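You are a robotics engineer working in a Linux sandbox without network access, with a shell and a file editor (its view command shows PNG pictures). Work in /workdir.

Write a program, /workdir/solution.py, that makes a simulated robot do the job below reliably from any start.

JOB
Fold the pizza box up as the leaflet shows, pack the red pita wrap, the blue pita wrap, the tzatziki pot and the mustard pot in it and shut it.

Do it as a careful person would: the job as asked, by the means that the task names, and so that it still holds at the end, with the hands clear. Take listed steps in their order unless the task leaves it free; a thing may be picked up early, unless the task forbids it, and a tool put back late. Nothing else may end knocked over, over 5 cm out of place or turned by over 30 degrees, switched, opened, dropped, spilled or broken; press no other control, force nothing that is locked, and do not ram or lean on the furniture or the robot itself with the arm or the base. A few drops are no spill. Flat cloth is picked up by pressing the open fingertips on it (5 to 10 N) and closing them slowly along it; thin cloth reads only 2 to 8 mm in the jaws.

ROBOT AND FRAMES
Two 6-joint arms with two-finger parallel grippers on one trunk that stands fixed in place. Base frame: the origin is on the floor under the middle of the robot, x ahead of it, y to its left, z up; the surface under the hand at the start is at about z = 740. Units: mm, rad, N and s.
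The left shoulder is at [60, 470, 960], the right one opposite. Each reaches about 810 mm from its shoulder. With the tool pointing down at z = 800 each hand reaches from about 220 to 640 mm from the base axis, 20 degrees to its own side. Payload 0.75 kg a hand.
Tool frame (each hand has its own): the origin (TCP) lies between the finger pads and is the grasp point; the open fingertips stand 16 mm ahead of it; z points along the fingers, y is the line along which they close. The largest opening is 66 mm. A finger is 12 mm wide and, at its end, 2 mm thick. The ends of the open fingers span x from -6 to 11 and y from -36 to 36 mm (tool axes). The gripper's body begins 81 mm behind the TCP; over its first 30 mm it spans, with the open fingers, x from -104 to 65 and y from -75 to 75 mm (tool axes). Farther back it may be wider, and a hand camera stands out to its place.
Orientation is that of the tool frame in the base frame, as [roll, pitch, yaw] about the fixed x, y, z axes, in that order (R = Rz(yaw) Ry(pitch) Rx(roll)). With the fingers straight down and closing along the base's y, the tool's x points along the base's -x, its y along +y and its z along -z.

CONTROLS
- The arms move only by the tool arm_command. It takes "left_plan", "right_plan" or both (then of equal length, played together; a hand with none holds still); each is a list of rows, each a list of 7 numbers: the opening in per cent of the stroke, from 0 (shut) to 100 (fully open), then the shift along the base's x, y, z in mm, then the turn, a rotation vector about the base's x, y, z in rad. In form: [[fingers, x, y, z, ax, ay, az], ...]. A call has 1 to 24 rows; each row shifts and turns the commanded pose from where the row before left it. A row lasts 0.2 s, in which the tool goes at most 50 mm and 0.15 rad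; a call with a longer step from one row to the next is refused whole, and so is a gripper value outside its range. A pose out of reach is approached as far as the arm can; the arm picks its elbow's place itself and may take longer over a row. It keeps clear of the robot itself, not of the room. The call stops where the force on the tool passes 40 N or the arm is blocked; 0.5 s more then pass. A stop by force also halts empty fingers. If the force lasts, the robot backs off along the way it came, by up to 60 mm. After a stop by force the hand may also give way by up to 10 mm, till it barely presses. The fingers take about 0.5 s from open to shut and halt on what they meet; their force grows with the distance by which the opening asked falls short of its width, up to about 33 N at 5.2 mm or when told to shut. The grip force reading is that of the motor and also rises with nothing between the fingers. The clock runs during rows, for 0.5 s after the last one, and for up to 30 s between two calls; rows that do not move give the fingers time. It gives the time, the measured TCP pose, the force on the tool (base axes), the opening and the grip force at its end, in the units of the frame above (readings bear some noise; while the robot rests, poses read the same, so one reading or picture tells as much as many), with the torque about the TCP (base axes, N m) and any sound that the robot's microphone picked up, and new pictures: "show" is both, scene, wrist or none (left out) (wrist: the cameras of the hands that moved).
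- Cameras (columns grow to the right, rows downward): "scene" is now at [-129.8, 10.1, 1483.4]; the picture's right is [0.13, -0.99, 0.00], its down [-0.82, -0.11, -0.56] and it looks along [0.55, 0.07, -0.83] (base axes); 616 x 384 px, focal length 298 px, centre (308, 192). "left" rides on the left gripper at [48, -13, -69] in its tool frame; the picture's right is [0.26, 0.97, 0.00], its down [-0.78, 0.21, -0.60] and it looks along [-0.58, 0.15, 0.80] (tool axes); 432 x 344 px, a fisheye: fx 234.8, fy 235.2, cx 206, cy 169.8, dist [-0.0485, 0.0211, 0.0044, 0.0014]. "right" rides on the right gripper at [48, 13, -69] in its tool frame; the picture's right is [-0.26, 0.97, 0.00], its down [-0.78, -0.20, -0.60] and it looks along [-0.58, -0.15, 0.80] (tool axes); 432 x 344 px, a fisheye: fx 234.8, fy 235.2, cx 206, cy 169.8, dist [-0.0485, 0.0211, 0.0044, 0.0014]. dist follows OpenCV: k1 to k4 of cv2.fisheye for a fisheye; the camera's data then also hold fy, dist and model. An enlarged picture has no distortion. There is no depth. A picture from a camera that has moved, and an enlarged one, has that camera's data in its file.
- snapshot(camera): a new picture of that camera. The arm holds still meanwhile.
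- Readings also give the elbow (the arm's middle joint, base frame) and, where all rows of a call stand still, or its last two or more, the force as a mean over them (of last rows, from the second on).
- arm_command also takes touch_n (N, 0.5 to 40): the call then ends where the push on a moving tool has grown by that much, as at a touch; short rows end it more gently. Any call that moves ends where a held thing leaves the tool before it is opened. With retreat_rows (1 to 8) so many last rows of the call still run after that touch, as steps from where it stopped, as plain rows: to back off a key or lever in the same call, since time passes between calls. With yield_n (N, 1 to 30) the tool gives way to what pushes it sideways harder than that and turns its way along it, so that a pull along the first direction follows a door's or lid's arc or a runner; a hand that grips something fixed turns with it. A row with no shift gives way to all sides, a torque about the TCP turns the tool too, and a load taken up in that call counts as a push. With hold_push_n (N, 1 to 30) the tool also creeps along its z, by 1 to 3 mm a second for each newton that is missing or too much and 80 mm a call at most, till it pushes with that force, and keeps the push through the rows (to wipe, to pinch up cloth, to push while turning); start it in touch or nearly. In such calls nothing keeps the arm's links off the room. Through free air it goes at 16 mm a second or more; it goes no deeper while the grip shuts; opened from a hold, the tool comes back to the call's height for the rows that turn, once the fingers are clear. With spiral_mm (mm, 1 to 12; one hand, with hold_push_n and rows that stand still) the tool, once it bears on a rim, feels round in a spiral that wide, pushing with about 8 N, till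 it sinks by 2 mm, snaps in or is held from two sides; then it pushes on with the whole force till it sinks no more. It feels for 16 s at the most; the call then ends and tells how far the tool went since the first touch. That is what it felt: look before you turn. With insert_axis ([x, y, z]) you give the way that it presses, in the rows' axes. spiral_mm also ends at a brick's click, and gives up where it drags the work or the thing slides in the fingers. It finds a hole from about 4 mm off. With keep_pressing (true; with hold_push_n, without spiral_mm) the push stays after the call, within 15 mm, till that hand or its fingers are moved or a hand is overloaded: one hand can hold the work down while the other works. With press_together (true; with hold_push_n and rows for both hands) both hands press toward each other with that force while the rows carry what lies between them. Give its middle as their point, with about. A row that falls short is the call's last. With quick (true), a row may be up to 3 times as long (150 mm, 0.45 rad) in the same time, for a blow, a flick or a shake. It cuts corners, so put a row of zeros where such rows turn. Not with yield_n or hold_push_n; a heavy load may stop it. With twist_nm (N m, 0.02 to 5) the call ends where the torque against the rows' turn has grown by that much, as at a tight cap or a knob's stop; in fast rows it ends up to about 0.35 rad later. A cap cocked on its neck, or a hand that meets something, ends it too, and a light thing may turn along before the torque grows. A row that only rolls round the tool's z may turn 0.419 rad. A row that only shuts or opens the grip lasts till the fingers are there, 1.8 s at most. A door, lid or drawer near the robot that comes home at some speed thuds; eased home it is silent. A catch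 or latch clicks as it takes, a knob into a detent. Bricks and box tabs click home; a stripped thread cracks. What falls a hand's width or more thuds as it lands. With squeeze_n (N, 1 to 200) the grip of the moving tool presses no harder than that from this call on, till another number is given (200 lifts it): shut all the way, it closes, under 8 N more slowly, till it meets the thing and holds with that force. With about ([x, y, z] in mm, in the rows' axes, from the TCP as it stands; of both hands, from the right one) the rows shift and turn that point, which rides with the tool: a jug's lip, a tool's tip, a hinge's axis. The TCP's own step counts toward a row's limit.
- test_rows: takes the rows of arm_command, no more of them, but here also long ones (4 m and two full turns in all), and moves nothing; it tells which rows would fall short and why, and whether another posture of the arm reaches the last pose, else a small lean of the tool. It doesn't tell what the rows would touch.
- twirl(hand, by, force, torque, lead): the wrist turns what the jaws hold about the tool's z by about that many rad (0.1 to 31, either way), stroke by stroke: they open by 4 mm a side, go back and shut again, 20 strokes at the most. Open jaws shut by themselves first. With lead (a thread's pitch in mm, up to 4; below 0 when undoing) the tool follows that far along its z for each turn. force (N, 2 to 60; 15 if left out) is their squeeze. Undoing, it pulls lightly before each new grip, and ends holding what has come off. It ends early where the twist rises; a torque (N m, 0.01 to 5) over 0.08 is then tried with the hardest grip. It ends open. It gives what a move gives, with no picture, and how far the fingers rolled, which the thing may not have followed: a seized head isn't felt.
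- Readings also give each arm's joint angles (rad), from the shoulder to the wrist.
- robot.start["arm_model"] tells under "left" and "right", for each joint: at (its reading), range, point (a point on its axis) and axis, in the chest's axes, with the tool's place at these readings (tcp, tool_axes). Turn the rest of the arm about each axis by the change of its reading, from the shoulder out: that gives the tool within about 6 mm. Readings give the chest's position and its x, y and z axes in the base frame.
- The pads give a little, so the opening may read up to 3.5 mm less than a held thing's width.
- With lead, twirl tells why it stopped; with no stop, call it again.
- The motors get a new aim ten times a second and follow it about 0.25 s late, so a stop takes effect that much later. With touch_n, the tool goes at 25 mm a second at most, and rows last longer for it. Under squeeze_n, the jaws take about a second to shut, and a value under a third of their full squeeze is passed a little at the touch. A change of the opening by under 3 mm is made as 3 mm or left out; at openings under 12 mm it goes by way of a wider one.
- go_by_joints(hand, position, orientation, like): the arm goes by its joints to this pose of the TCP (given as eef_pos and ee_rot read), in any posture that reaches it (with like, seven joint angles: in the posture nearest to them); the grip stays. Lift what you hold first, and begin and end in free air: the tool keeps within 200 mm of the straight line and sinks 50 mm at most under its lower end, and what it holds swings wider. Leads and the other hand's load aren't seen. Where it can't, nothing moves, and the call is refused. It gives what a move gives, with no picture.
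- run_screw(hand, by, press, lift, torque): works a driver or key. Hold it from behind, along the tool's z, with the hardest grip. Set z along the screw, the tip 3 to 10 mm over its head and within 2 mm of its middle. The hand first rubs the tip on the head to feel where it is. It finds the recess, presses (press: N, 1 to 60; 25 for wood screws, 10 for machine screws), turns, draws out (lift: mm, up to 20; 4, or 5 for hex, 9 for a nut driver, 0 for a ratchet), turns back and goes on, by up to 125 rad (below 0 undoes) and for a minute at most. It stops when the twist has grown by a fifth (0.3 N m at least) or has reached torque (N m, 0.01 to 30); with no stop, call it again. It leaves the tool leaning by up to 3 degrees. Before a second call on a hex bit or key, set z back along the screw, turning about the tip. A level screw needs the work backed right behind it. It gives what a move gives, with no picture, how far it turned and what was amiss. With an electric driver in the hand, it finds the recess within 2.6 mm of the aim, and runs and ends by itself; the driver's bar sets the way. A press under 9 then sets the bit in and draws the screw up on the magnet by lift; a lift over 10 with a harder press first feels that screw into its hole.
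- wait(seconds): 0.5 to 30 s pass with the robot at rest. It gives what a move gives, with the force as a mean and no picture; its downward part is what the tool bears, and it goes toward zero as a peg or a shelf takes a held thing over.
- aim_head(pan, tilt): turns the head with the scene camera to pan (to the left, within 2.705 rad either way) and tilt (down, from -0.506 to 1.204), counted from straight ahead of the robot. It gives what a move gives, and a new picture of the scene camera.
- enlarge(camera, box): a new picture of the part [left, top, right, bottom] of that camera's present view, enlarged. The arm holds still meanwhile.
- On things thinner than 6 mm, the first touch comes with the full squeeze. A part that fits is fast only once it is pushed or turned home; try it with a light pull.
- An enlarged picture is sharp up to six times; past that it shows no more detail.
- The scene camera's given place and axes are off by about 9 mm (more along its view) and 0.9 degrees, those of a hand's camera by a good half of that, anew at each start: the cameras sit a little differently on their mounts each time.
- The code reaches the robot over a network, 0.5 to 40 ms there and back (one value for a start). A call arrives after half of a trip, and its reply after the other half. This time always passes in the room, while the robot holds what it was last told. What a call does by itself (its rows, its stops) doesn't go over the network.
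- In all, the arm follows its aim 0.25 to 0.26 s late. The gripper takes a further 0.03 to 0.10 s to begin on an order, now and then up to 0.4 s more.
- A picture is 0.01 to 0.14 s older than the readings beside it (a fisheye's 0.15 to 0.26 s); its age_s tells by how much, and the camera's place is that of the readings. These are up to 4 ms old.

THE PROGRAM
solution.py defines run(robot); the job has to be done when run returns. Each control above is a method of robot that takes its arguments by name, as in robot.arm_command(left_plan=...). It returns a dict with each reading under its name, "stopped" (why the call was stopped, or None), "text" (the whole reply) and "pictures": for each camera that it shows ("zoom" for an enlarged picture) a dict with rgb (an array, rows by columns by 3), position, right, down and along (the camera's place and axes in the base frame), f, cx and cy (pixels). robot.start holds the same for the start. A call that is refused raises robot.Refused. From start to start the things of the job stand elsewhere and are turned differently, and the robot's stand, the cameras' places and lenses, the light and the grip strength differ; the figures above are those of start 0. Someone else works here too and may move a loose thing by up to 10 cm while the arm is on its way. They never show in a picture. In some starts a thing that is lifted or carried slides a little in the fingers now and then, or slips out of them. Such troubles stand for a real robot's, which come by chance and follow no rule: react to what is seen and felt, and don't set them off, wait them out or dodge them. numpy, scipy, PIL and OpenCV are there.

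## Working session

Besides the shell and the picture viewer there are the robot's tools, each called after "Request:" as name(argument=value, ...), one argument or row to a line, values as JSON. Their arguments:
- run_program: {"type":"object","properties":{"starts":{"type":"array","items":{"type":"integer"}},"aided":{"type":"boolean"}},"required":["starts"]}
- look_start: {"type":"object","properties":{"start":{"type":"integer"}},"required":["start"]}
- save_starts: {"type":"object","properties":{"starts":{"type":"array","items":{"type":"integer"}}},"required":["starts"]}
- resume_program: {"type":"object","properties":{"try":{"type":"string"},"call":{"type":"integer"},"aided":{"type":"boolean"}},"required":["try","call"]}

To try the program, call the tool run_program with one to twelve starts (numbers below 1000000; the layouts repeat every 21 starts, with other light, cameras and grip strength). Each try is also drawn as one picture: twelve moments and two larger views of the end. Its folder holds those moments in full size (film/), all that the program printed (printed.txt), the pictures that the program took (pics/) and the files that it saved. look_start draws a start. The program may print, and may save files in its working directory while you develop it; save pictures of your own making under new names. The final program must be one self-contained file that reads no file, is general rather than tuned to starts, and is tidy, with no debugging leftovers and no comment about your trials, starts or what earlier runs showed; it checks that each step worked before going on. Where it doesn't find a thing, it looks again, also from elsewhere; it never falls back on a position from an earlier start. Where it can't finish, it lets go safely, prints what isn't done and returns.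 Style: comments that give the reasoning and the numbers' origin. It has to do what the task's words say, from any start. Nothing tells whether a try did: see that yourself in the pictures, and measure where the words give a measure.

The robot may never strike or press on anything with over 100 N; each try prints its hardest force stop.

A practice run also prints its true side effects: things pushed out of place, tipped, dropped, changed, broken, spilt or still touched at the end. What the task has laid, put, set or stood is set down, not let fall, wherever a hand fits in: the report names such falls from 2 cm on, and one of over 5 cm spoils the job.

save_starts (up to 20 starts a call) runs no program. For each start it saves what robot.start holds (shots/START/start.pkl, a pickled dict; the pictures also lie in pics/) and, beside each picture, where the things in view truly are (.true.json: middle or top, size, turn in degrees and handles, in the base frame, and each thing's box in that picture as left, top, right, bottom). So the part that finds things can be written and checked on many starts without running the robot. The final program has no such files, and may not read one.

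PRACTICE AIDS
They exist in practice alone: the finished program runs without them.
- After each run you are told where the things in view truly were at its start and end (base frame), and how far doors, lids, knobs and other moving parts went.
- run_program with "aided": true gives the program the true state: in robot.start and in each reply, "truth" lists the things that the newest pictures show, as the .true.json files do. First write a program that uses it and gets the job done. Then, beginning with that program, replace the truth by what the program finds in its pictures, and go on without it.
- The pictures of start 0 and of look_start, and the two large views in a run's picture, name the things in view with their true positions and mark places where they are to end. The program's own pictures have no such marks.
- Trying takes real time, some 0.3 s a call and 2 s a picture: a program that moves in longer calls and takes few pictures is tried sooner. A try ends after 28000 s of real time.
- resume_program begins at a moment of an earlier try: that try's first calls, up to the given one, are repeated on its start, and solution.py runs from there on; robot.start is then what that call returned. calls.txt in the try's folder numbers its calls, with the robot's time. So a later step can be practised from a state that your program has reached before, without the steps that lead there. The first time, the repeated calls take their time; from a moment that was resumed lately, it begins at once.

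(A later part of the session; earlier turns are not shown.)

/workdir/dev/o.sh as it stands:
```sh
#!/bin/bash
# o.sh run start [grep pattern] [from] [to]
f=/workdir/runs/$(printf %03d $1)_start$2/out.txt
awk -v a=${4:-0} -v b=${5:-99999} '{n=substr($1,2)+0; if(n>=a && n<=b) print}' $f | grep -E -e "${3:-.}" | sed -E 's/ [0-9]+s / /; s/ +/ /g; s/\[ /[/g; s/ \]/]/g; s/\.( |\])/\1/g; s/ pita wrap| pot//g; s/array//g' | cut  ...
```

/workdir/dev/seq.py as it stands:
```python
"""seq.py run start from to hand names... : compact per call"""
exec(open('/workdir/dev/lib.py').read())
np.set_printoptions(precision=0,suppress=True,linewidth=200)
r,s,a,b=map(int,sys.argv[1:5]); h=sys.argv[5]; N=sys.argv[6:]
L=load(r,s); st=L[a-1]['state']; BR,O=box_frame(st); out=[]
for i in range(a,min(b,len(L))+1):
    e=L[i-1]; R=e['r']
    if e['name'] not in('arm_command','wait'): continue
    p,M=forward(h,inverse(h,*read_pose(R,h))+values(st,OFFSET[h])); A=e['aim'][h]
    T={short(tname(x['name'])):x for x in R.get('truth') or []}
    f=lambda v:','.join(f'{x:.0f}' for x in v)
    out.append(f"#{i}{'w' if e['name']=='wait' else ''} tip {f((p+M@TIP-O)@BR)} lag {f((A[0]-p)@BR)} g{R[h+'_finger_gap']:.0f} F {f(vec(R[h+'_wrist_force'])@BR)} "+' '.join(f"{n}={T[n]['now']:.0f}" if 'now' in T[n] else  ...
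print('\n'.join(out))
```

```bash
cd /workdir; cat src/f_carry.py src/b_wares.py src/d_watch.py
```

```text
# ------------------------------------------------------------------------------ carrying

# The gripper's body, its camera bracket and the wrist as boxes in tool axes: low and high corners.
HAND_BOXES = vec([(-30, -75, -100), (-112, -25, -138), (-32, -32, -230)], [(30, 75, -60), (65, 25, -66), (32, 32, -100)])


def hand_clearance(aim, points):
    """About how near the hand, with its two wedge-shaped fingers, comes to any of the points."""
    local = (points - aim.p) @ aim.R
    body = np.maximum(HAND_BOXES[0] - local[:, None], local[:, None] - HAND_BOXES[1]).max(2).min(1)
    x, y, back = np.abs(local[:, 0] - 2), np.abs(local[:, 1]) - aim.gap / 2, 16 - local[:, 2]
    fingers = np.max([x - 5 - 0.3 * back, -y, y - 2 - 0.39 * back, -back, back - 76], 0)
    return max(np.minimum(body, fingers).min(initial=50), 0)


def whole(name):
    """Points all over a thing, its bread included."""
    return np.vstack([WRAP * (k, 1, 1) for k in (1, 0.5, -0.5, -1)])[::3] if THINGS[name].shape is WRAP else POT[::2]


# Where each thing goes in the box, as (X, Y, yaw): on the side that its hand reaches best, with
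# 25 mm to the walls for the fingers and, later, for the wings and the flap.
SPOTS = {'red pita wrap': (53, 0, 90), 'blue pita wrap': (-53, -2, 90),
         'tzatziki pot': (0, 40, 0), 'mustard pot': (0, -48, 0)}


CARRYING_HEIGHT = 62     # of the TCP: low, so that a thing that slips out falls little

# A way to carry a thing: the hand, its lean, and the heading of its jaws at either end.
Grip = namedtuple('Grip', 'score hand lean taking putting')


def opening(roll):
    """Rolled jaws open less, so that the lower finger need not go below the table."""
    return 56 if roll else STROKE


def grip_at(place, heading, lean, gap, rise=0):
    """The aim for a thing at a place. The hand leans by (tilt, roll): about the line along which
    the jaws close, and about the thing's length. The lower fingertip stays off the table."""
    R = turn(UP, heading) @ turn(EY, lean[1]) @ tool((1, 0), (0, 1), lean[0])
    back = max(4, (16 * -R[2, 2] + 30 * abs(R[2, 1]) - 15.5) / -R[2, 2])
    return Aim(vec(*place[:2], TABLE + 17 + rise) - back * R[:, 2], R, gap)


class Carrier(Bench):
    """Finds the wraps and pots and carries them."""

    def __init__(self, robot):
        super().__init__(robot)
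        self.places = {}        # (x, y, yaw) of each thing

    def find(self, name, overview):
        """Find a thing in a picture of the whole table, then look at it closely."""
        near = spot_thing(overview, self.state, name)
        if near is None:
            raise Setback(f'the {name} is not to be seen')
        picture = self.watch.enlarged([(*near, TABLE + 20)], 110)
        place, share = fit_thing(picture, self.state, name, near, range(15, 360, 45))
        note(self.arms, ' find', name, place, float(share), truth_of(name, place))  #D
        self.places[name] = place if place is not None else vec(*near, 0)

    def obstacles(self, but):
        points = [face[1][face[1][:, 2] > TABLE + 5] for face in faces(self.state, UP).values()]
        return np.vstack(points + [put_at(whole(name), place) for name, place in self.places.items() if name != but])

    def plan_grip(self, name, start, target):
        """How best to take a thing at one place and set it down at another: the hand as upright as the arm
        allows, with room all round. None if there is no way."""
        wrap, obstacles = THINGS[name].shape is WRAP, self.obstacles(name)

        def best(hand, lean, place, gap, least_room):
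            options = []
            for heading in place[2] + (vec(90, 270) if wrap else np.arange(0, 360, 15)):
                aim = grip_at(place, heading, lean, gap)
                free = min(slack(hand, vec(*aim.p[:2], z), aim.R) for z in (aim.p[2], TABLE + 105))
                platform, leaflet = surroundings(aim.p, aim.R)
                room = hand_clearance(aim, obstacles) if free > 0.05 and platform > 0 else -1
                if room >= least_room:
                    ease = 400 * min(free, 0.1) + 10 * min(free, 0.5) + 8 * min(room, 6) + min(room, 25)
                    options.append((ease + min(leaflet, 0), heading))
            return max(options, default=None)

        plans = []
        for hand, tilt, roll in product(SIDE, range(-45, 46, 5), range(-20, 21, 5) if wrap else [0]):
            take = best(hand, (tilt, roll), start, opening(roll), 0)
            put = take and best(hand, (tilt, roll), target, 48 if wrap else 58, 1.5)
            if put:
                plans.append(Grip(take[0] + put[0] - abs(tilt) - 8 * abs(roll), hand, (tilt, roll), take[1], put[1]))
        return max(plans, default=None)

    def take(self, name, target):
        """Pick a thing up in a grip that suits the target, and give that grip."""
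        arms, wrap = self.arms, THINGS[name].shape is WRAP
        for _ in range(3):
            planned_for, grip = self.places[name], self.plan_grip(name, self.places[name], target)
            if grip is None:
                raise Setback(f'no hand can carry the {name} there')
            # From just above it, the hand's own camera tells best where it is now.
            hand, gap = grip.hand, opening(grip.lean[1])
            hover = grip_at(planned_for, grip.taking, grip.lean, gap, 60)
            arms.cross({hand: hover}, 100, self.obstacles(name))
            arms.go(hand, hover, Aim(), Aim())
            picture = self.watch.from_hand(hand)
            picture.balance(table_white(picture, self.state, planned_for[:2], (100, 100)))
            place, share = fit_thing(picture, self.state, name, planned_for[:2], planned_for[2:])
            note(arms, ' wrist', name, hand, grip.lean, float(grip.score), place if place is None else place - planned_for, float(share), truth_of(name, place))  #D
            if place is None or share < 0.3:
                raise Setback(f'the {name} is not under the hand')
            self.places[name] = place
            twist = (place[2] - planned_for[2] + 90) % 180 - 90 if wrap else 0
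            if norm(place[:2] - planned_for[:2]) < 18 and abs(twist) < 12:
                break
        else:
            raise Setback(f'the {name} does not stay where it was seen')
        down = grip_at(place, grip.taking + twist, grip.lean, gap)
        arms.descend({hand: down._replace(p=down.p + UP * 24)})
        arms.go(hand, down, step=6)
        arms.carried = name, hand, down
        # Bread keeps a dent from 7 N on, and the pots are thin-walled.
        arms.go(hand, *[Aim(gap=0)] * 9, squeeze_n=4 if wrap else 6)
        arms.lift(hand, 25)
        self.check_grip(name, hand)
        return grip

    def check_grip(self, name, hand):
        """A wrap reads 39 mm in the jaws and a pot 49."""
        note(self.arms, ' grip', self.arms.gap(hand), self.arms.lag(hand))  #D
        if not 30 < self.arms.gap(hand) < 58:
            self.arms.carried = None
            raise Setback(f'the {name} is not in the hand')

    def carry(self, name, target, floor):
        """Carry a thing to target(), a place on the table (floor 0) or on the box's floor."""
        arms, planned_for = self.arms, target()
        grip = self.take(name, planned_for)
        hand = grip.hand
        arms.cross({hand: grip_at(planned_for, grip.putting, grip.lean, 0)}, CARRYING_HEIGHT, self.obstacles(name))
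        self.check_grip(name, hand)
        if floor:
            self.watch.look()
        place = target()
        down = grip_at(place, grip.putting + place[2] - planned_for[2], grip.lean, 0, floor)
        arms.go(hand, down._replace(p=vec(*down.p[:2], arms.aim[hand].p[2])))
        arms.descend({hand: down._replace(p=down.p + UP * 40)})
        self.check_grip(name, hand)
        arms.carried = name, hand, down
        self.set_down()
        self.places[name] = place
        arms.park(hand, height=85, obstacles=self.obstacles(None))

    def set_down(self):
        """Put what a hand holds down where it was last safe to, and open the jaws just clear of it."""
        (name, hand, down), arms = self.arms.carried, self.arms
        if norm((down.p - arms.aim[hand].p)[:2]) > 20:
            arms.cross({hand: down._replace(gap=0)}, CARRYING_HEIGHT, self.obstacles(name))
        arms.go(hand, down._replace(gap=0), step=8)
        arms.go(hand, *[Aim(gap=arms.gap(hand) + 9)] * 3, Aim(down.p + UP * 60), step=10, squeeze_n=200)
        arms.carried = None

    def recover(self):
        arms = self.arms
        if arms.carried and arms.gap(arms.carried[1]) > 25:
            self.set_down()
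        arms.carried = None
        super().recover()

    def work_space(self, places):
        """Map of what the box sweeps on its way to the places, and of what the hands need there."""
        now, outlines = values(self.state, ('x', 'y', 'yaw')), []
        for share in np.linspace(0, 1, 8):
            pose = (1 - share) * now + share * vec(*places[0][:2], 0)
            outlines += [put_at(RIMS[name][0], pose) for name in PANELS]
        for place in places:
            # The fingers pry from outside each edge, and the hand lies low before the front wall.
            for half_width, back, front in ((170, -415, 230), (55, 0, 340)):
                corners = vec((-half_width, back, 0), (half_width, back, 0), (half_width, front, 0), (-half_width, front, 0))
                outlines.append(put_at(corners, (*place[:2], 0)))
        return filled([to_cells(points) for points in outlines], MAP_SIZE)

    def set_aside(self, name, overview, free, onward=None):
        """Move a thing to the nearest bare table in easy reach, from where it can go to the place
        onward. free tells, as a map, how far it is to what has to stay clear."""
        others = filled([cv2.convexHull(to_cells(put_at(whole(other), place)).astype(np.float32))[:, 0]
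                         for other, place in self.places.items() if other != name], MAP_SIZE)
        room = np.min([free - 25, distances(table_top(overview, self.state)) - 25, distances(1 - others) - 35], 0)
        x, y, _ = self.places[name]
        targets = product(range(290, 590, 20), range(-500, 601, 15), (0, 45, 90, 135) if THINGS[name].shape is WRAP else [0])
        targets = [t for t in sorted(targets, key=lambda t: np.hypot(t[0] - x, t[1] - y)) if least(room, name, t) > 0]
        target = next((vec(t) for t in targets[:60:4] if self.plan_grip(name, self.places[name], t)
                       and (onward is None or self.plan_grip(name, t, onward))), None)
        if target is None:
            raise Setback(f'there is no room for the {name}')
        note(self.arms, 'aside', name, self.places[name], target)  #D
        self.carry(name, lambda: target, 0)

    def clear_way(self, places):
        """Move the things that lie where the box is to be worked on."""
        overview = self.watch.table()
        for name in THINGS:
            self.find(name, overview)
        free = distances(1 - self.work_space(places))
        for name in THINGS:
            if least(free, name, self.places[name]) < 12:
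                self.set_aside(name, overview, free)

    def spot_in_box(self, name):
        R, origin = box_frame(self.state)
        x, y, yaw = SPOTS[name]
        return vec(*(origin + R @ (x, y, 0))[:2], yaw + self.state['yaw'])

    def in_box(self, name):
        R, origin = box_frame(self.state)
        return np.abs((vec(*self.places[name][:2], TABLE) - origin) @ R).max() < 80

    def settle_tray(self):
        """22 mm off its place, the box is at the end of the right arm's reach."""
        self.watch.look()
        if self.off_place(LID_PLACE) > 22:
            self.shift_tray(LID_PLACE)

    def pack(self, name):
        self.settle_tray()
        overview = self.watch.table()
        self.find(name, overview)
        if not self.in_box(name):
            spot = self.spot_in_box(name)
            if not self.plan_grip(name, self.places[name], spot):
                # It lies so awkwardly that it takes a second grip.
                self.set_aside(name, overview, distances(1 - self.work_space([LID_PLACE])), spot)
            self.carry(name, lambda: self.spot_in_box(name), CARD)
            self.watch.look()
            self.find(name, self.watch.table())
        if not self.in_box(name):
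            raise Setback(f'the {name} is not in the box')


# ------------------------------------------------------------------------------ wraps and pots

def hoops(sizes):
    """Points round a thing: for each (height, half width, half height), an ellipse about z."""
    a = np.linspace(0, 2 * np.pi, 24, endpoint=False)
    return np.vstack([np.c_[u * np.cos(a), v * np.sin(a), h + 0 * a] for h, u, v in sizes])


# The coloured part of each kind of thing, about the middle of its underside. A wrap is
# 136 x 44 x 34 and lies along x, where 28 mm of bread stick out of its paper; a pot tapers
# from its lid, 55 across and 32 high.
WRAP = hoops([(-70, 8, 6), (-61, 18, 14), (-15, 20, 16), (25, 22, 17), (39, 22, 17)])[:, [2, 0, 1]] + UP * 17
WRAP = WRAP[(WRAP[:, 0] < 39) | (WRAP[:, 2] > 12)]      # the bread hides the rest of the paper's rim
POT_LID = hoops([(28, 27.5, 27.5), (32, 27.5, 27.5)])
POT = np.vstack([hoops([(0, 20, 20)]), POT_LID])
BREAD = vec([(x, y, 25) for x in (48, 56) for y in (-6, 6)])

# Each thing's shape, and a test of its colour on how much red outweighs green and green blue.
Thing = namedtuple('Thing', 'shape colour')
THINGS = {
    'red pita wrap': Thing(WRAP, lambda rg, gb: (rg > 0.19) & (gb < 0.1)),
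    'blue pita wrap': Thing(WRAP, lambda rg, gb: (rg + gb < -0.085) & (gb < -0.03)),
    'tzatziki pot': Thing(POT, lambda rg, gb: (rg < -0.035) & (gb > 0.045)),
    'mustard pot': Thing(POT, lambda rg, gb: (gb - rg > 0.085) & (rg > -0.02) & (rg < 0.5 * gb))}


def put_at(points, place):
    """Points of a thing that stands on the table at place = (x, y, yaw), in the base frame."""
    return points @ turn(UP, place[2]).T + (place[0], place[1], TABLE)


def hues(picture):
    r, g, b = np.moveaxis(picture.rgb, 2, 0) + 0.02
    return (r - g) / (r + g), (g - b) / (g + b)


def spot_thing(picture, state, name):
    """Rough (x, y) of the largest patch of a thing's colour on the table, or None."""
    coloured = THINGS[name].colour(*hues(picture)) & (picture.rgb.max(2) > 0.12)
    patch = table_map(picture, coloured.astype(np.float32), state, 24) > 0.5
    x, y = (MAP_CORNER + MAP_STEP * np.dstack(np.indices(patch.shape))).transpose(2, 0, 1)
    patch &= (x > 170) & (x < 790) & (y > -620) & (y < 690)     # as far as the hands reach
    # The closing joins the squares of a wrap's paper.
    count, labels = cv2.connectedComponents(cv2.morphologyEx(patch.astype(np.uint8), cv2.MORPH_CLOSE, np.ones((5, 5))))
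    areas = np.bincount(labels[patch], minlength=count + 1) * MAP_STEP ** 2
    if areas.max() < 400:
        return None
    largest = labels == areas.argmax()
    return vec(x[largest].mean(), y[largest].mean())


def fit_thing(picture, state, name, near, yaws):
    """Place of a thing that stands about at near, turned about as one of yaws: where its shape
    covers most of its colour and least else. Also gives the share of it that has that colour."""
    wrap, pose = THINGS[name].shape is WRAP, picture.pose(state)
    # So close to it, paler shades of its colour may count too.
    rg, gb = 1.4 * vec(hues(picture))
    coloured = cv2.blur(np.float32(THINGS[name].colour(rg, gb) & (picture.rgb.max(2) > 0.1)), (3, 3))

    def covered(points, place):
        hull = cv2.convexHull(np.float32(picture.project(put_at(points, place), pose)))
        return coloured[filled([hull[:, 0]], picture.size) > 0]

    def cost(place):
        # A pot's side may lie in deep shade, so its lid counts once more.
        return sum((0.35 - covered(part, place)).sum() for part in ([WRAP] if wrap else [POT, POT_LID]))

    def improved(place):
        for reach in (15, 4):
            simplex = place + reach * np.eye(4, 3)
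            place = minimize(cost, place, method='Nelder-Mead', options={'initial_simplex': simplex, 'xatol': 0.3, 'fatol': 9}).x
        return place

    def merit(place):
        # Of the two ways round that a wrap may lie, the right one has brown bread at its end.
        bread = np.clip(sample(gb, picture.project(put_at(BREAD, place), pose)), 0, 0.2).mean()
        return -cost(place) * (1 + bread)

    best = max((improved(vec(*near, yaw)) for yaw in (yaws if wrap else [0])), key=merit)
    inside = covered(THINGS[name].shape, best)
    return best, inside.sum() / max(len(inside), 1)


def to_cells(points):
    """Column and row in the table's map."""
    return ((points[:, :2] - MAP_CORNER) / MAP_STEP)[:, ::-1]


def distances(mask):
    """For each cell of a map, how many mm it lies inside the mask."""
    return cv2.distanceTransform(np.pad(mask.astype(np.uint8), 1), cv2.DIST_L2, 5)[1:-1, 1:-1] * MAP_STEP


def least(table, name, place):
    """The least value of a map under a thing."""
    return sample(table, to_cells(put_at(whole(name), place))).min()


def table_top(picture, state):
    """Map of the table, which stands square to the robot: the bounds of what is neither coloured nor dark."""
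    bare = (np.abs(sum(hues(picture))) < 0.06) & (picture.rgb.mean(2) > 0.3)
    bare = cv2.morphologyEx(table_map(picture, bare.astype(np.uint8), state), cv2.MORPH_OPEN, np.ones((15, 15)))
    return cv2.rectangle(bare, cv2.boundingRect(bare), 1, cv2.FILLED)


# ------------------------------------------------------------------------------ watching

class Watch:
    """Keeps the state up to date with the cameras."""

    def __init__(self, arms):
        self.arms, self.state = arms, arms.state
        self.loose = {}     # for each crease that may have moved, by about how much
        self.scene = self.white = None
        self.hand_white = {}

    def aim_head(self, pan, tilt):
        self.scene = Picture('scene', self.arms.call('aim_head', pan=pan, tilt=tilt)['pictures']['scene'])
        self.white = table_white(self.scene, self.state)

    def enlarged(self, points, margin):
        """A picture of the part of the scene that holds the points, with a margin in mm."""
        around = vec(points)[:, None] + margin * vec([1, 1, 0], [1, -1, 0], [-1, 1, 0], [-1, -1, 0])
        uv = self.scene.project(around.reshape(-1, 3), self.scene.pose(self.state))
        size = self.scene.size
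        half = size / 2 * np.clip((np.ptp(uv, axis=0) / size).max(), 1 / 6, 1)     # sharp up to six times
        middle = np.clip((uv.min(0) + uv.max(0)) / 2, half, size - half)
        reply = self.arms.call('enlarge', camera='scene', box=[int(v) for v in (*(middle - half), *(middle + half))])
        return Picture('scene', reply['pictures']['zoom']).balance(self.white)

    def from_hand(self, hand):
        picture = Picture(hand, self.arms.call('snapshot', camera=hand)['pictures'][hand], self.arms.reply)
        return picture.balance(self.hand_white[hand]) if hand in self.hand_white else picture

    def table(self):
        return self.enlarged([(x, y, TABLE) for x in (200, 760) for y in (-560, 660)], 0)

    def box_picture(self, state):
        return self.enlarged(np.vstack([face[1] for face in faces(state, UP).values()]), 35)

    def follow(self, state, creases):
        """Fit the box from a first guess to a new picture, after reading off the creases named, each
        from its candidate angles. Keeps the result, and says so, only if most of the outline fits."""
        picture, spread = self.box_picture(state), {'x': 8, 'y': 8, 'yaw': 2, **self.loose}
        state, (share,) = fit([picture], state, spread, (16, 10, 6, 4, 3, 3))
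        if creases:
            for name in 2 * list(creases):
                state[name] = crease_angle(picture, state, name, creases[name])
            state, (share,) = fit([picture], state, spread, (10, 6, 4, 3, 3))
        if share > 0.64:
            self.state.update(state)
        report(self, share, creases)  #D
        return share > 0.64

    def look(self, creases=()):
        """Bring the box's place up to date. If it is not where it was, search the whole table."""
        if not self.follow(self.state, creases):
            found = search_box(self.table(), self.state, self.state['yaw'] + np.arange(-40, 41, 4))
            if not self.follow(found, creases):
                raise Setback('the box is not to be seen as expected')

    def survey_poses(self, hand, count=14):
        """Poses over the hand's part of the table, leaning and rolled every way so that each
        joint's offset shows, from which its camera sees much of the blank's outline."""
        start = self.arms.robot.start
        camera = Picture(hand, start['pictures'][hand], start)
        outline = np.vstack([points for name, (_, points, _) in faces(self.state, UP).items()
                             if name.endswith(('side', 'ear', 'wing', 'flap', 'inner wall'))])
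        draw, poses = np.random.default_rng(0).uniform, []
        for roll in np.linspace(-110, 110, count):
            best = (0,)
            for _ in range(60):
                p = vec(draw(290, 540), draw(-20, 330) if hand == 'left' else draw(-300, 60), TABLE + draw(90, 190))
                out = unit((p - SHOULDER[hand]) * (1, 1, 0))
                across = np.cross(UP, out)
                R = axes(out * draw(-0.1, 0.8) + across * draw(-0.5, 0.5) - UP, across) @ turn(UP, roll)
                if min(slack(hand, p + UP * dz, R) for dz in (0, 40)) > 0.1 and min(surroundings(p, R)) > 0:
                    camera.joints = inverse(hand, p, R)
                    uv = camera.project(outline, camera.pose({}))
                    # The fingers hide most of the picture's lower half.
                    best = max(best, (draw(0.6, 1) * (camera.shows(uv, 15) & (uv[:, 1] < 200)).sum(), p, R),
                               key=lambda entry: entry[0])
            if best[0]:
                poses.append(Aim(*best[1:], STROKE))
        return poses

    def survey(self):
        """Calibrate cameras and arms on the flat blank. It has to lie still meanwhile."""
        self.state.update(search_box(self.table(), self.state, range(-180, 180, 4)))
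        arms, scene, views = self.arms, [self.box_picture(self.state)], []
        self.state.update(fit(scene, self.state, {'x': 10, 'y': 10, 'yaw': 3}, (25, 16, 10))[0])
        for hand in SIDE:
            pictures = []
            for pose in self.survey_poses(hand):
                arms.cross({hand: pose}, 130)
                arms.go(hand, pose, Aim(), Aim())
                pictures.append(self.from_hand(hand))
            arms.park(hand)
            self.hand_white[hand] = hand_white(pictures, self.state)
            views += [picture.balance(self.hand_white[hand]) for picture in pictures]
        scene.append(self.box_picture(self.state))
        state, shares = calibrate(scene, views, self.state)
        note(arms, 'survey', vec(shares).round(1), *[deg(values(state, OFFSET[h])) for h in SIDE])  #D
        if min(shares[:2]) < 0.6 or np.percentile(shares[2:], 25) < 0.5:
            raise Setback('the pictures of the blank do not agree')
        self.state.update(state)
        for hand in SIDE:
            arms.aim[hand] = Aim(*arms.pose(hand), *arms.aim[hand][2:])
```

```bash
cd /workdir; cat src/e_bench.py src/c_arms.py
```

```text
# ------------------------------------------------------------------------------ touching the box

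def finger_points(finger, gap):
    """Points along the edges of one finger (1 or -1, its side along the tool's y) or of the shut
    pair (0), in tool axes. A finger is a wedge that widens from its tip."""
    back = np.arange(0, 60, 1.5)
    thick = 2 + 0.39 * back
    ys = (finger * gap / 2 + 0 * thick, finger * (gap / 2 + thick)) if finger else (-thick, thick)
    return np.vstack([np.c_[2 + a * (5 + 0.3 * back), y, 16 - back] for a in (-1, 0, 1) for y in ys])


def against(name, angles, spot, R, finger=0, gap=0, sink=0):
    """Where in the box frame the TCP is when a finger touches a panel's outer face, its tip over
    a spot of the flat blank, and the way that it then pushes. With sink, the spot is on the
    free edge and the finger bears on that edge, its tip so much lower."""
    panel_R, panel_t = placed(name, angles)
    points, normal = finger_points(finger, gap) @ R.T, panel_R[:, 2]
    target = panel_R @ vec(*spot, 0) + panel_t
    p = target - R @ (TIP + EY * finger * gap / 2)
    if sink:
        p = p + R[:, 2] * min(sink, (p + points)[:, 2].min() - 3) / -R[2, 2]
        level, offsets = unit(normal * (1, 1, 0)), points + p - target
        p = p - level * (offsets[np.abs(offsets[:, 2]) < 2] @ level).max()
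    flat, corners = (points + p - panel_t) @ panel_R, PANELS[name].corners
    over = ((flat[:, :2] > corners.min(0) - 0.1) & (flat[:, :2] < corners.max(0) + 0.1)).all(1)
    depth = flat[over, 2].max() if over.any() else 0
    return p - normal * (max(depth, 0) if sink else depth), normal


def on_card(R):
    """Height of the shut fingertips' middle when their lowest corner stands on flat card."""
    return CARD + 5 * abs(R[2, 0]) + 2 * abs(R[2, 1])


# Where the box's floor is to lie, and from which Y to which that matters.
Place = namedtuple('Place', 'x y ends')
# Where the box's floor lies while its tray is folded and while its lid is: there both arms
# reach all that they must with their wrists off the platform and off the leaflet.
TRAY_PLACE, LID_PLACE = Place(405, 146, (150, -150)), Place(413, 80, (100, -300))


class Bench:
    """What all steps share: poses in the box's frame, holding and dragging it, trying again."""

    def __init__(self, robot):
        self.state = {'x': 400.0, 'y': 100.0, 'yaw': 0.0}   # about the table's middle, till it is seen
        self.arms = Arms(robot, self.state)
        self.watch = Watch(self.arms)
        self.held_at = None     # where the right hand pins the box to the table

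    def aim(self, p, R, gap=0, push=NO_PUSH, point=TIP):
        """The aim that puts a point of the tool at p. All is given in the box frame."""
        box_R, origin = box_frame(self.state)
        return Aim(origin + box_R @ (vec(p) - R @ point), box_R @ R, gap, box_R @ push)

    def on(self, name, angles, spot, R, force=0, finger=0, gap=0, sink=0, off=0):
        """The aim that has a finger push on a panel (see against), or stay off it by some mm."""
        p, normal = against(name, angles, spot, R, finger, gap, sink)
        return self.aim(p - normal * off, R, gap, normal * force, point=np.zeros(3))

    def where(self, hand, point=TIP):
        """Where a point of the tool is in the box frame."""
        (p, R), (box_R, origin) = self.arms.pose(hand), box_frame(self.state)
        return (p + R @ point - origin) @ box_R

    def angle(self, name):
        return self.state.get(name, 0)

    def tipped(self):
        """Whether the tray stands on its back wall."""
        return self.angle('tray') > 45

    def tallest(self):
        return max(face[1][:, 2].max() for face in faces(self.state, UP).values()) - TABLE

    def reach(self, height=130, **goals):
        """Bring hands down to goals on the box, each given as a function. A loose box may be moved
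        while they are on their way, so it is looked at again before they come down."""
        first = {hand: goal() for hand, goal in goals.items()}
        self.arms.cross(first, height)
        if self.held_at is None:
            self.watch.look()
            if any(norm(goal().p - first[hand].p) > 15 for hand, goal in goals.items()):
                raise Setback('the box was moved')
        self.arms.descend({hand: goal() for hand, goal in goals.items()})

    def hold(self, spot, flipped=False):
        """Pin the box down with the right fingertips, leaning out of the left hand's way."""
        if self.held_at == spot:
            return
        self.let_go()
        R = leaning((0.3, 0.95), 32) @ turn(UP, 180) if flipped else leaning((0.3, 0.95), 35)
        self.reach(right=lambda: self.aim((*spot, 12), R))
        # 24 N is as hard as it can press without the joints' friction tripping the 40 N stop.
        self.arms.go('right', *(self.aim((*spot, on_card(R)), R, 0, -UP * force) for force in (0, 24, 24)), step=6)
        self.held_at = spot
        self.watch.look()

    def let_go(self):
        if self.held_at not in (None, 'left'):
            self.held_at = None
            self.arms.lift('right', 30)

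    def errand(self, spot, place):
        """How far, and which way, a spot of the box has to go for the box to lie square at a place."""
        R, origin = box_frame(self.state)
        return vec(place.x, place.y, TABLE) + spot - origin - R @ spot

    def off_place(self, place):
        return max(norm(self.errand(EY * y, place)) for y in place.ends)

    def drag(self, place):
        """Slide the box to a place, a fingertip on its floor and one on its lid. The pads grip the
        card little better than the card grips the table and so slip, which the camera makes up for."""
        arms, spots = self.arms, {'left': [(0, 30), (0, -20)], 'right': [(30, -250), (0, -320), (70, -220)]}

        def at(spot, R, dz):
            return self.aim((*spot, on_card(R) + dz), box_frame(self.state)[0].T @ R)

        def ease(hand, spot, R):
            low, way = at(spot, R, 0).p, self.errand(vec(*spot, 0), place)
            free = min(min(slack(hand, p, R), surroundings(p, R)[0] / 100)
                       for p in (low, low + 120 * UP, low + 1.25 * way, low + way + 120 * UP))
            # A finger that leans into its way digs in.
            return min(free, 0.12) - 0.15 * max(R[:, 2] @ unit(way), 0) + 0.1 * -R[2, 2]

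        tools = {hand: [leaning((ahead, -0.8 * SIDE[hand]), tilt) for tilt in (0, 10, 20, 30) for ahead in (0.6, 0)]
                 for hand in SIDE}
        touch = {hand: max(product(spots[hand], tools[hand]), key=lambda entry: ease(hand, *entry)) for hand in SIDE}
        self.reach(left=lambda: at(*touch['left'], 10), right=lambda: at(*touch['right'], 10))
        arms.move({hand: [at(*touch[hand], -1), Aim(push=-11 * UP), Aim()] for hand in SIDE}, step=4)
        for hand in SIDE:
            arms.aim[hand] = arms.aim[hand]._replace(p=arms.pose(hand)[0])
        note(arms, 'drag', *[(self.where(h), touch[h][1][:, 2]) for h in SIDE])  #D
        for _ in range(9):
            ways = {hand: self.errand(self.where(hand) * (1, 1, 0), place) for hand in SIDE}
            longest = max(map(norm, ways.values()))
            share = 45 / max(longest, 45)
            if longest < 5 or any(slack(hand, arms.aim[hand].p + share * way, arms.aim[hand].R) < -0.05
                                  or norm(self.where(hand)[:2] - touch[hand][0]) > 40 for hand, way in ways.items()):
                break
            # Short legs keep the tips near their arcs while the box turns. Each also pushes
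            # along its way with what the table's friction takes.
            arms.move({hand: [Aim(push=6 * way / longest - 11 * UP), Aim(arms.aim[hand].p + share * way), Aim()]
                       for hand, way in ways.items()}, step=7)
            note(arms, ' leg', *[(ways[h][:2], arms.lag(h), vec(arms.reply[h + '_wrist_force'])) for h in SIDE])  #D
            self.state.update(zip(('x', 'y', 'yaw'), (1 - 0.8 * share) * values(self.state, ('x', 'y', 'yaw'))
                                  + 0.8 * share * vec(place.x, place.y, 0)))
            self.watch.look()
        arms.move({hand: [Aim(arms.pose(hand)[0] + UP * dz, push=NO_PUSH) for dz in (2, 30)] for hand in SIDE}, step=12)
        arms.park(*SIDE)
        self.watch.look()

    def on_wall(self, gap, rise=0):
        """The left fingers either side of the folded tray's front wall."""
        return self.aim((0, 103.2, 38 + rise), tool((0, 1)), gap, point=np.zeros(3))

    def grip_wall(self):
        self.reach(left=lambda: self.on_wall(30, 36))
        self.arms.go('left', self.on_wall(30), step=6)
        self.arms.go('left', *[self.on_wall(0)] * 6, squeeze_n=25)
        self.held_at = 'left'
        note(self.arms, f'wall grip {self.arms.gap("left")}')  #D
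        # The doubled wall reads 8 or 9 mm.
        if not 5 < self.arms.gap('left') < 14:
            raise Setback('the front wall is not in the hand')
        self.watch.look()

    def release_wall(self):
        arms = self.arms
        arms.go('left', *[Aim(gap=30, push=NO_PUSH)] * 3, Aim(arms.aim['left'].p + 46 * UP), step=10, squeeze_n=200)
        self.held_at = None
        arms.park('left')

    def shift_tray(self, place):
        """Slide the folded box to a place by its front wall."""
        self.grip_wall()
        self.state.update(x=place.x, y=place.y, yaw=0.0)
        self.arms.go('left', self.on_wall(0), Aim(), step=5, swing=0.02)
        self.release_wall()
        self.watch.look()

    def withdraw(self, *hands):
        """Let go, draw the fingers back along themselves and park."""
        if ('left' if self.held_at == 'left' else 'right') in hands:
            self.held_at = None
        for hand in hands:
            aim = self.arms.aim[hand]
            if aim.p[2] < TABLE + 120 or aim.push.any():
                opening = [Aim(gap=self.arms.gap(hand) + 12)] * 3 * bool(self.arms.gap(hand) > aim.gap + 2)
                self.arms.go(hand, Aim(push=NO_PUSH), *opening, Aim(aim.p - aim.R[:, 2] * 70), step=10, squeeze_n=200)
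        self.arms.park(*hands, height=130 if self.tipped() else max(130, self.tallest() + 45))

    def recover(self):
        self.withdraw(*SIDE)

    def insist(self, what, step, *arguments, tries=5):
        """Do a step, which checks its own result, again till it has worked."""
        for attempt in range(tries):
            try:
                if attempt:
                    self.recover()
                note(self.arms, '==', what); mark(self, what)  #D
                return step(*arguments)
            except Setback as setback:
                print(f'{what}: {setback}')
                note(self.arms, 'SETBACK', what, str(setback)[:200])  #D
        raise Stuck(what)


# ------------------------------------------------------------------------------ moving

class Setback(Exception):
    """A step went wrong in a way that another attempt may mend."""


class Stuck(Exception):
    """The job cannot be finished."""


# Where a hand is truly to be, its opening, and the force with which it is to push (a vector
# in the base frame). None keeps what was asked before.
Aim = namedtuple('Aim', 'p R gap push', defaults=(None,) * 4)
NO_PUSH, NOTHING = np.zeros(3), np.zeros((0, 3))

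# The joints as measured by loading them: stiffness in N m/rad, sag under the arm's own weight
# in rad per metre of lever, and the dead band of their friction.
STIFFNESS = vec(190, 230, 200, 75, 200, 20)
SAG = rad(vec(0, 3.1, 0.8, 1.9, 4.5, 0))
DEAD_BAND = rad(vec(0.15, 0.42, 0.35, 0.2, 0.28, 0.1))
SHOULDER_DEAD_BAND = rad(1.475)     # more of it per metre of lever


class Arms:
    """Takes the hands to true poses. The rows of arm_command are relative to a command that the
    soft joints never quite reach, so that command is kept track of here and is set ahead of
    the aim by the sag, the friction and the give under the force wanted."""

    def __init__(self, robot, state):
        self.robot, self.state, self.reply = robot, state, robot.start
        self.clicks = 0
        self.carried = None     # a thing, the hand that has it, and the aim at which it can be put down
        if RESUME: self.aim = {}; return  #D
        self.aim, self.command, self.play = {}, {}, {}
        for hand in SIDE:
            self.aim[hand] = Aim(gap=min(self.gap(hand), STROKE))
            self.start_over(hand)

    def call(self, control, **arguments):
        try:
            reply = getattr(self.robot, control)(**arguments)
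        except self.robot.Refused as refusal:
            raise Setback(f'{control} was refused: {refusal}')
        if 'left_eef_pos' in reply:
            self.reply = reply
        self.clicks += str(reply.get('heard')).count('click')
        record(self, control, arguments, reply)  #D
        return reply

    def wait(self, seconds):
        self.call('wait', seconds=seconds)

    def gap(self, hand):
        return self.reply[hand + '_finger_gap']

    def pose(self, hand):
        """True pose of the TCP."""
        return forward(hand, inverse(hand, *read_pose(self.reply, hand)) + values(self.state, OFFSET[hand]))

    def lag(self, hand):
        return self.aim[hand].p - self.pose(hand)[0]

    def start_over(self, hand):
        """A stop sets the commands of both hands to where they were, and they have sagged since."""
        self.aim[hand] = Aim(*self.pose(hand), self.aim[hand].gap, NO_PUSH)
        self.play[hand] = np.full(6, 0.4)
        self.command[hand] = self.command_for(hand, inverse(hand, *self.pose(hand)), NO_PUSH)

    def trim(self, hand):
        """Put what a hand in free air is off its aim down to the command; the next row mends it."""
        (p, R), aim, (command_p, command_R) = self.pose(hand), self.aim[hand], self.command[hand]
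        self.command[hand] = command_p + p - aim.p, R @ aim.R.T @ command_R

    def command_for(self, hand, q, push):
        J, R = forward(hand, q, jacobian=True), forward(hand, q)[1]
        # The weight is taken to act 110 mm behind the TCP.
        lever = -(J[2] - 110 * np.cross(J[3:].T, R[:, 2])[:, 2]) / 1000
        band = DEAD_BAND + SHOULDER_DEAD_BAND * lever[1] * np.eye(6)[1]
        give = J[:3].T @ push / 1000 / STIFFNESS
        return forward(hand, q + give - SAG * lever + band * self.play[hand] - values(self.state, OFFSET[hand]))

    def rows_to(self, hand, goal, count):
        """Rows that take a hand in a straight line from its aim to the goal."""
        start, rows = self.aim[hand], []
        swing, q = rotvec(goal.R @ start.R.T), inverse(hand, start.p, start.R)
        for k in np.arange(1, count + 1) / count:
            before, q = q, inverse(hand, start.p + k * (goal.p - start.p), rot(k * swing) @ start.R)
            if q is None or before is None or (q < JOINT_MIN).any() or (q > JOINT_MAX).any() or norm(q - before) > 1.5:
                raise Setback(f'the {hand} hand cannot reach {goal.p.round()}')
            push = start.push + k * (goal.push - start.push)
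            # A joint sticks on the side it last came from; under load it creeps off it.
            self.play[hand] = np.clip((q - before) / rad(0.04) if push.any()
                                      else self.play[hand] + (q - before) / rad(0.1), -1, 1)
            (p0, R0), (p1, R1) = self.command[hand], self.command_for(hand, q, push)
            self.command[hand] = p1, R1
            rows.append(np.r_[100 * goal.gap / STROKE, p1 - p0, rotvec(R1 @ R0.T)])
        self.aim[hand] = goal
        return rows

    def plan(self, paths, step, swing):
        """Rows for each hand along its path of aims, at most step mm and swing rad a row. Each
        comes with the aims that it is heading for."""
        plan = []
        for i in range(max(map(len, paths.values()))):
            goals, count = {}, 1
            for hand, path in paths.items():
                now = self.aim[hand]
                goal = Aim(*(old if new is None else new for old, new in zip(now, path[min(i, len(path) - 1)])))
                goals[hand] = goal._replace(gap=np.clip(goal.gap, 0, STROKE))
                needed = max(norm(goal.p - now.p) / step, norm(rotvec(goal.R @ now.R.T)) / swing,
                             norm(goal.push - now.push) / 6)
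                count = max(count, int(np.ceil(needed - 1e-6)))
            for rows in zip(*[self.rows_to(hand, goal, count) for hand, goal in goals.items()]):
                # The corrections may have lengthened a row beyond the limit of 50 mm and 0.15 rad.
                parts = 1 + int(max(max(norm(row[1:4]) / 49, norm(row[4:]) / 0.148) for row in rows))
                part = {hand: np.r_[row[0], row[1:] / parts].tolist() for hand, row in zip(goals, rows)}
                plan += [(part, dict(self.aim))] * parts
        return plan

    def move(self, paths, step=25, swing=0.1, **options):
        """Move one hand or both, each through its list of aims."""
        before = dict(self.aim), dict(self.command), dict(self.play)
        try:
            plan = self.plan(paths, step, swing)
        except Setback:
            self.aim, self.command, self.play = before
            raise
        for first in range(0, len(plan), 24):
            rows = {hand + '_plan': [row[hand] for row, _ in plan[first:first + 24]] for hand in paths}
            reply = self.call('arm_command', **rows, **options)
            trouble = reply['stopped'] or ('out of reach' in reply['text'] and 'a pose was out of reach')
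            if trouble:
                for hand in SIDE if reply['stopped'] else paths:
                    self.start_over(hand)
                slip = re.search(r'row (\d+).*left the tool', trouble)
                if self.carried or not slip:
                    raise Setback(trouble)
                # The robot takes card that gives way between the fingers for a thing that it has lost.
                rest = plan[first + int(slip[1]) - 1:]
                return self.move({hand: [aims[hand] for _, aims in rest] for hand in SIDE}, step, swing, **options)

    def go(self, hand, *aims, **options):
        self.move({hand: list(aims)}, **options)

    def lift(self, hand, by):
        self.go(hand, Aim(push=NO_PUSH), Aim(self.aim[hand].p + UP * by), step=12)

    def cross(self, goals, height, obstacles=NOTHING):
        """Rise to the height over the table and go straight to above the goals. The hand turns as
        its joints allow, not the shortest way. It keeps 50 mm above the obstacles' points within
        130 mm, which is room for a leaning hand with a wrap in it."""
        def raised(p):
            near = obstacles[norm(obstacles[:, :2] - p[:2], axis=1) < 130]
            return vec(*p[:2], max(p[2], TABLE + height, *near[:, 2] + 50))

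        paths = {}
        for hand, goal in goals.items():
            now = self.aim[hand]
            a, b = raised(now.p), raised(goal.p)
            # An arm that is stretched draws in as it rises.
            inward = unit((SHOULDER[hand] - a) * (1, 1, 0))
            a = next((a + inward * d for d in range(0, 101, 10) if slack(hand, a + inward * d, now.R) > -0.03), a)
            qa, qb = inverse(hand, a, now.R), inverse(hand, b, goal.R)
            if qa is None or qb is None:
                raise Setback(f'the {hand} hand cannot pass that high')
            count = 1 + int(max(np.abs(qb - qa).max() / 0.12, norm(b - a) / 35))
            paths[hand] = [Aim(a, push=NO_PUSH)] + [Aim(raised(a + k * (b - a)), forward(hand, qa + k * (qb - qa))[1], goal.gap)
                                                    for k in np.arange(1, count + 1) / count]
        self.move(paths, step=42, swing=0.14)

    def descend(self, goals):
        """Come straight down to the goals, mending the error twice on the way."""
        self.move({hand: [Aim(goal.p + UP * dz, goal.R, goal.gap) for dz in (30, 26, 20, 15)]
                   for hand, goal in goals.items()}, step=42, swing=0.14)
        for hand in goals:
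            self.trim(hand)
        self.move({hand: [goal._replace(push=NO_PUSH)] for hand, goal in goals.items()}, step=4)
        note(self, 'landed', *[(h, self.lag(h)) for h in goals if norm(self.lag(h)) > 2.5], quiet=True)  #D
        for hand in goals:
            self.trim(hand)

    def park(self, *hands, height=130, obstacles=NOTHING):
        """Put hands where they hide nothing on the table from the scene camera."""
        self.cross({hand: Aim(vec(330, 470 * SIDE[hand], 950), tool((0, 1))) for hand in hands}, height, obstacles)
```

```bash
cd /workdir; cat /tmp/split.py; cat runs/077_start45/out.txt | head -40; python3 dev/seq.py 77 45 319 345 left NBear Bwall Pbox Nside 2>&1 | head -50
```

```text
_go=Arms.go
def go(s,h,*aims,**k):
    if len(aims)>12 and h=='left' and aims[0].push.any():
        for a in aims[:9]: _go(s,h,a,**k)
        aims=aims[9:]
    _go(s,h,*aims,**k)
Arms.go=go
#318 508s == fold the near back ear
#319 508s  look [395.3 146.5   1.6] q=0.96 [ 0.3  0.5 -0.4]
#320 508s  look! [395.4 146.5   1.6] q=0.97 [ 0.4  0.5 -0.4] NBear=-39/-41
#323 513s  look [395.7 145.9   1.7] q=0.98 [ 0.7 -0.1 -0.3]
#327 519s  look [394.7 145.4   1.5] q=0.98 [ 0.7  0.4 -0.5]
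#341 539s ear near back ear from -49 86 lag=[-1.2 -0.5  0.1] NBear=150
#348 560s  look! [393.5 143.9   1.4] q=0.99 [ 0.5 -0.1 -0.6] NBear=87
#348 560s == fold the far back ear
#349 560s  look [393.4 143.9   1.4] q=0.99 [ 0.4 -0.1 -0.6]
#350 560s  look! [393.4 143.9   1.4] q=0.99 [ 0.4 -0.1 -0.6] FBear=-46
#352 565s  look [393.4 143.9   1.4] q=0.99 [ 0.4 -0.1 -0.6]
#356 570s  look [393.  143.6   1.4] q=0.99 [ 1.   0.6 -0.6]
#370 591s ear far back ear from -56 81 lag=[-1.5  0.1 -1.3] FBear=149
#377 613s  look! [392.5 142.4   1.3] q=0.99 [ 0.5  0.4 -0.7] FBear=84
#321 tip -58,329,193 lag 0,-4,1 g56 F 3,-1,-1 NBear=-41 Bwall=0 Pbox=395,146,741/-178t0 Nside=83 
#322 tip -59,329,193 lag 1,-4,1 g56 F 3,-1,-1 NBear=-41 Bwall=0 Pbox=395,146,741/-178t0 
#324 tip -59,329,193 lag 1,-4,1 g56 F 4,-0,0 NBear=-41 Bwall=0 Pbox=395,146,741/-178t0 
#325 tip -59,329,193 lag 1,-4,1 g56 F 4,-1,-2 NBear=-41 Bwall=0 Pbox=395,146,741/-178t0 
#326 tip -60,329,193 lag 2,-4,1 g56 F 2,0,-1 NBear=-41 Bwall=-0 Pbox=394,145,742/-178t0 
#328 tip -118,-108,112 lag 2,0,2 g66 F -2,6,-0 NBear=-41 Bwall=-0 Pbox=394,145,742/-178t0 Nside=83 
#329 tip -118,-110,50 lag 2,2,-0 g66 F 0,-1,2 NBear=-41 Bwall=-0 Pbox=394,144,742/-178t0 Nside=83 
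#330 tip -115,-106,33 lag 0,-2,1 g66 F 1,-1,2 NBear=-41 Bwall=-0 Pbox=393,144,742/-178t0 Nside=83 
#331 tip -115,-112,34 lag -2,1,-1 g56 F -1,3,1 NBear=-38 Bwall=-0 Pbox=393,144,742/-178t0 Nside=83 
#332 tip -113,-112,31 lag -2,-2,-1 g56 F -3,6,2 NBear=-31 Bwall=-0 Pbox=393,144,742/-178t0 Nside=83 
#333 tip -110,-115,31 lag -2,-2,-1 g56 F -3,6,2 NBear=-20 Bwall=-0 Pbox=393,144,741/-178t0 Nside=83 
#334 tip -106,-117,29 lag -3,-1,-1 g56 F -3,6,2 NBear=-10 Bwall=-0 Pbox=393,144,741/-178t0 Nside=84 
#335 tip -102,-118,28 lag -3,-2,-1 g56 F -2,6,2 NBear=-1 Bwall=-0 Pbox=393,144,741/-178t0 Nside=87 
#336 tip -98,-117,27 lag -2,-2,-0 g56 F -3,6,2 NBear=7 Bwall=-0 Pbox=393,144,741/-178t0 Nside=89 
#337 tip -92,-116,26 lag -3,-3,-0 g56 F -4,6,1 NBear=20 Bwall=-0 Pbox=393,144,741/-178t0 Nside=89 
#338 tip -88,-115,26 lag -3,-2,-0 g56 F 0,-3,1 NBear=31 Bwall=-0 Pbox=393,144,741/-178t0 Nside=89 
#339 tip -84,-112,26 lag -4,-2,0 g56 F 3,-7,-3 NBear=42 Bwall=-0 Pbox=393,144,742/-178t0 Nside=90 
#340 tip -80,-46,26 lag -1,-0,0 g56 F 4,-6,-2 NBear=150 Bwall=-0 Pbox=393,144,742/-178t0 Nside=86 
#342w tip -81,-45,26 lag -1,-1,-0 g56 F 2,-3,-2 NBear=150 Bwall=-0 Pbox=393,144,742/-178t0 Nside=85 
#343 tip -69,-96,20 lag -1,-2,0 g56 F -3,6,1 NBear=89 Bwall=-0 Pbox=393,144,742/-178t0 Nside=85 
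#344 tip -70,-97,80 lag -1,-1,1 g56 F -0,1,-2 NBear=89 Bwall=-0 Pbox=393,144,742/-178t0 Nside=85 
#345 tip -78,-98,150 lag -3,-0,0 g56 F 0,1,-3 NBear=89 Bwall=-0 Pbox=393,144,741/-178t0 Nside=85 
```

```bash
cd /workdir; bash dev/o.sh 76 55 . 400 545 | cut -c1-330 | head -70
```

```text
#405 look! [404.3 143.5 -0.5] q=0.99 [-0.7 -2.5 -0.5] FBear=87
#405 == raise the front wall
#406 look [404.4 143.4 -0.5] q=0.99 [-0.6 -2.6 -0.5]
#408 look [404.5 143.4 -0.5] q=0.98 [-0.5 -2.6 -0.5]
#432 pry wall top wrist=[0.4 -1.4 0.1] q=1.0 zo=1.2 zi=3.6 out=7.7 5.2/0.0 3.1/0.0 -3.4/0.1 | seat d=7 g=51.9 -0.0/-0.0 [22: g=50.1 d=6 50.1] Wtop=0 | seat d=7 g=51.0 [38: g=49.2 d=8 48.9] Wtop=1
#435 look! [406.4 136.4 -0.3] q=0.98 [-0.6 -1.6 -0.3] Wtop=7/1 Iwall=0/13
#437 look [406.6 136.3 -0.3] q=0.97 [-0.4 -1.7 -0.3] Iwall=0/13
#459 pry wall top wrist=[0.8 -1.4 -0] q=0.9 zo=1.1 zi=3.7 out=8.0 6.4/0.1 -1.7/0.3 -1.7/0.3 | seat d=7 g=54.9 -0.0/-0.1 [22: g=46.8 d=2 46.8] Wtop=1 | seat d=5 g=48.6 [38: g=45.9 d=5 45.9] Wtop=1
#462 look! [408.6 129.2 -0.5] q=0.93 [-0.4 -1.8 -0.5] Wtop=9/1 Iwall=0/25
#463 look [408.6 129.2 -0.5] q=0.94 [-0.4 -1.8 -0.5] Iwall=0/25
#465 look [408.7 129.1 -0.5] q=0.93 [-0.3 -1.9 -0.5] Iwall=0/25 Nside=90/81
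#467 find red [611.3 480.8 111.7] 0.9 err [1.3 -1.2] -1 z=757.0 tilt=0
#468 find blue [513.5 -392.7 176.7] 0.8 err [0.5 -1.7] -3 z=757.0 tilt=0
#469 find tzatziki [309.6 532 22.7] 1.0 err [0.6 -1] 0 z=756.0 tilt=0
#470 find mustard [367.3 -392.7 19.4] 1.0 err [-5.7 -1.7] 0 z=756.0 tilt=0
#472 look [408.6 129.1 -0.6] q=0.92 [-0.4 -1.9 -0.6] Nside=91/81
#475 drag (([-0.8, 30.6, 3.3]), ([0., -0., -1])) (([29.1, -251 , 1.9]), ([0., 0., -1]))
#476 leg (([-3.9, 16.9]), ([1.2, -0.7, -0.1]), ([2.9, -6.8, 12.4])) (([-1.2, 17.1]), ([2.9, 0.3, -0.3]), ([-2.4, -5.4, 7.5]))
#477 look [403.6 146.2 -0.3] q=0.93 [-1.4 -1.8 -0.3] Wtop=10/1 Nside=91/81
#480 look [403.3 146.9 -0.2] q=0.92 [-0.7 -2.1 -0.2] Wtop=10/1 Iwall=0/25 Nside=91/81
#483 look [403.3 146.9 -0.2] q=0.92 [-0.7 -2.1 -0.2] Wtop=10/1 Nside=91/81
#487 look [403.6 146.6 -0.3] q=0.91 [-0.4 -2.4 -0.3] Wtop=11/1 Nside=92/81
#506 front grip 1.8 Iwall=37
#509 front raised 2.1 [2 -3.7 -0.9] Fwall=82
#514 look! [403.9 143.3 -0.4] q=0.97 [-1.1 -1.7 -0.4] Fwall=45/46
#514 == roll the front wall over
#520 creased [1.7 -0.6 1.8] [-0.3 0.6 12.6] NFear=93 Iwall=58 Wtop=45 Fwall=90 Nside=84 FFear=91 NBear=88 Fside=86 FBear=88
#523 rolled [-0.3 -0.6 -1.6] NFear=89 Iwall=72 Wtop=80 Fwall=88 Nside=88 FFear=89 NBear=88 Fside=88 FBear=88
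#529 rubbed 8.7 [-1.4 102.3 5.6] NFear=90 Iwall=110 Wtop=70 Fwall=90 Nside=89 FFear=90 NBear=88 Fside=89 FBear=88
#536 look [405.2 144.4 -0.4] q=0.80 [1.2 -1.6 -0.4] Fwall=90/51 Wtop=90/42 Iwall=90/64
#536 == latch the tabs
#538 look [404.9 144.3 -0.4] q=0.80 [0.9 -1.7 -0.4] Fwall=90/51 Wtop=90/42 Iwall=90/64
#542 press [0 101.2 52.8] NFear=88 Iwall=76 Wtop=47 Fwall=50 Nside=90 FFear=88 NBear=88 Fside=90 FBear=88
#544 SETBACK latch the tabs the tabs have not both clicked
#545 == latch the tabs
```

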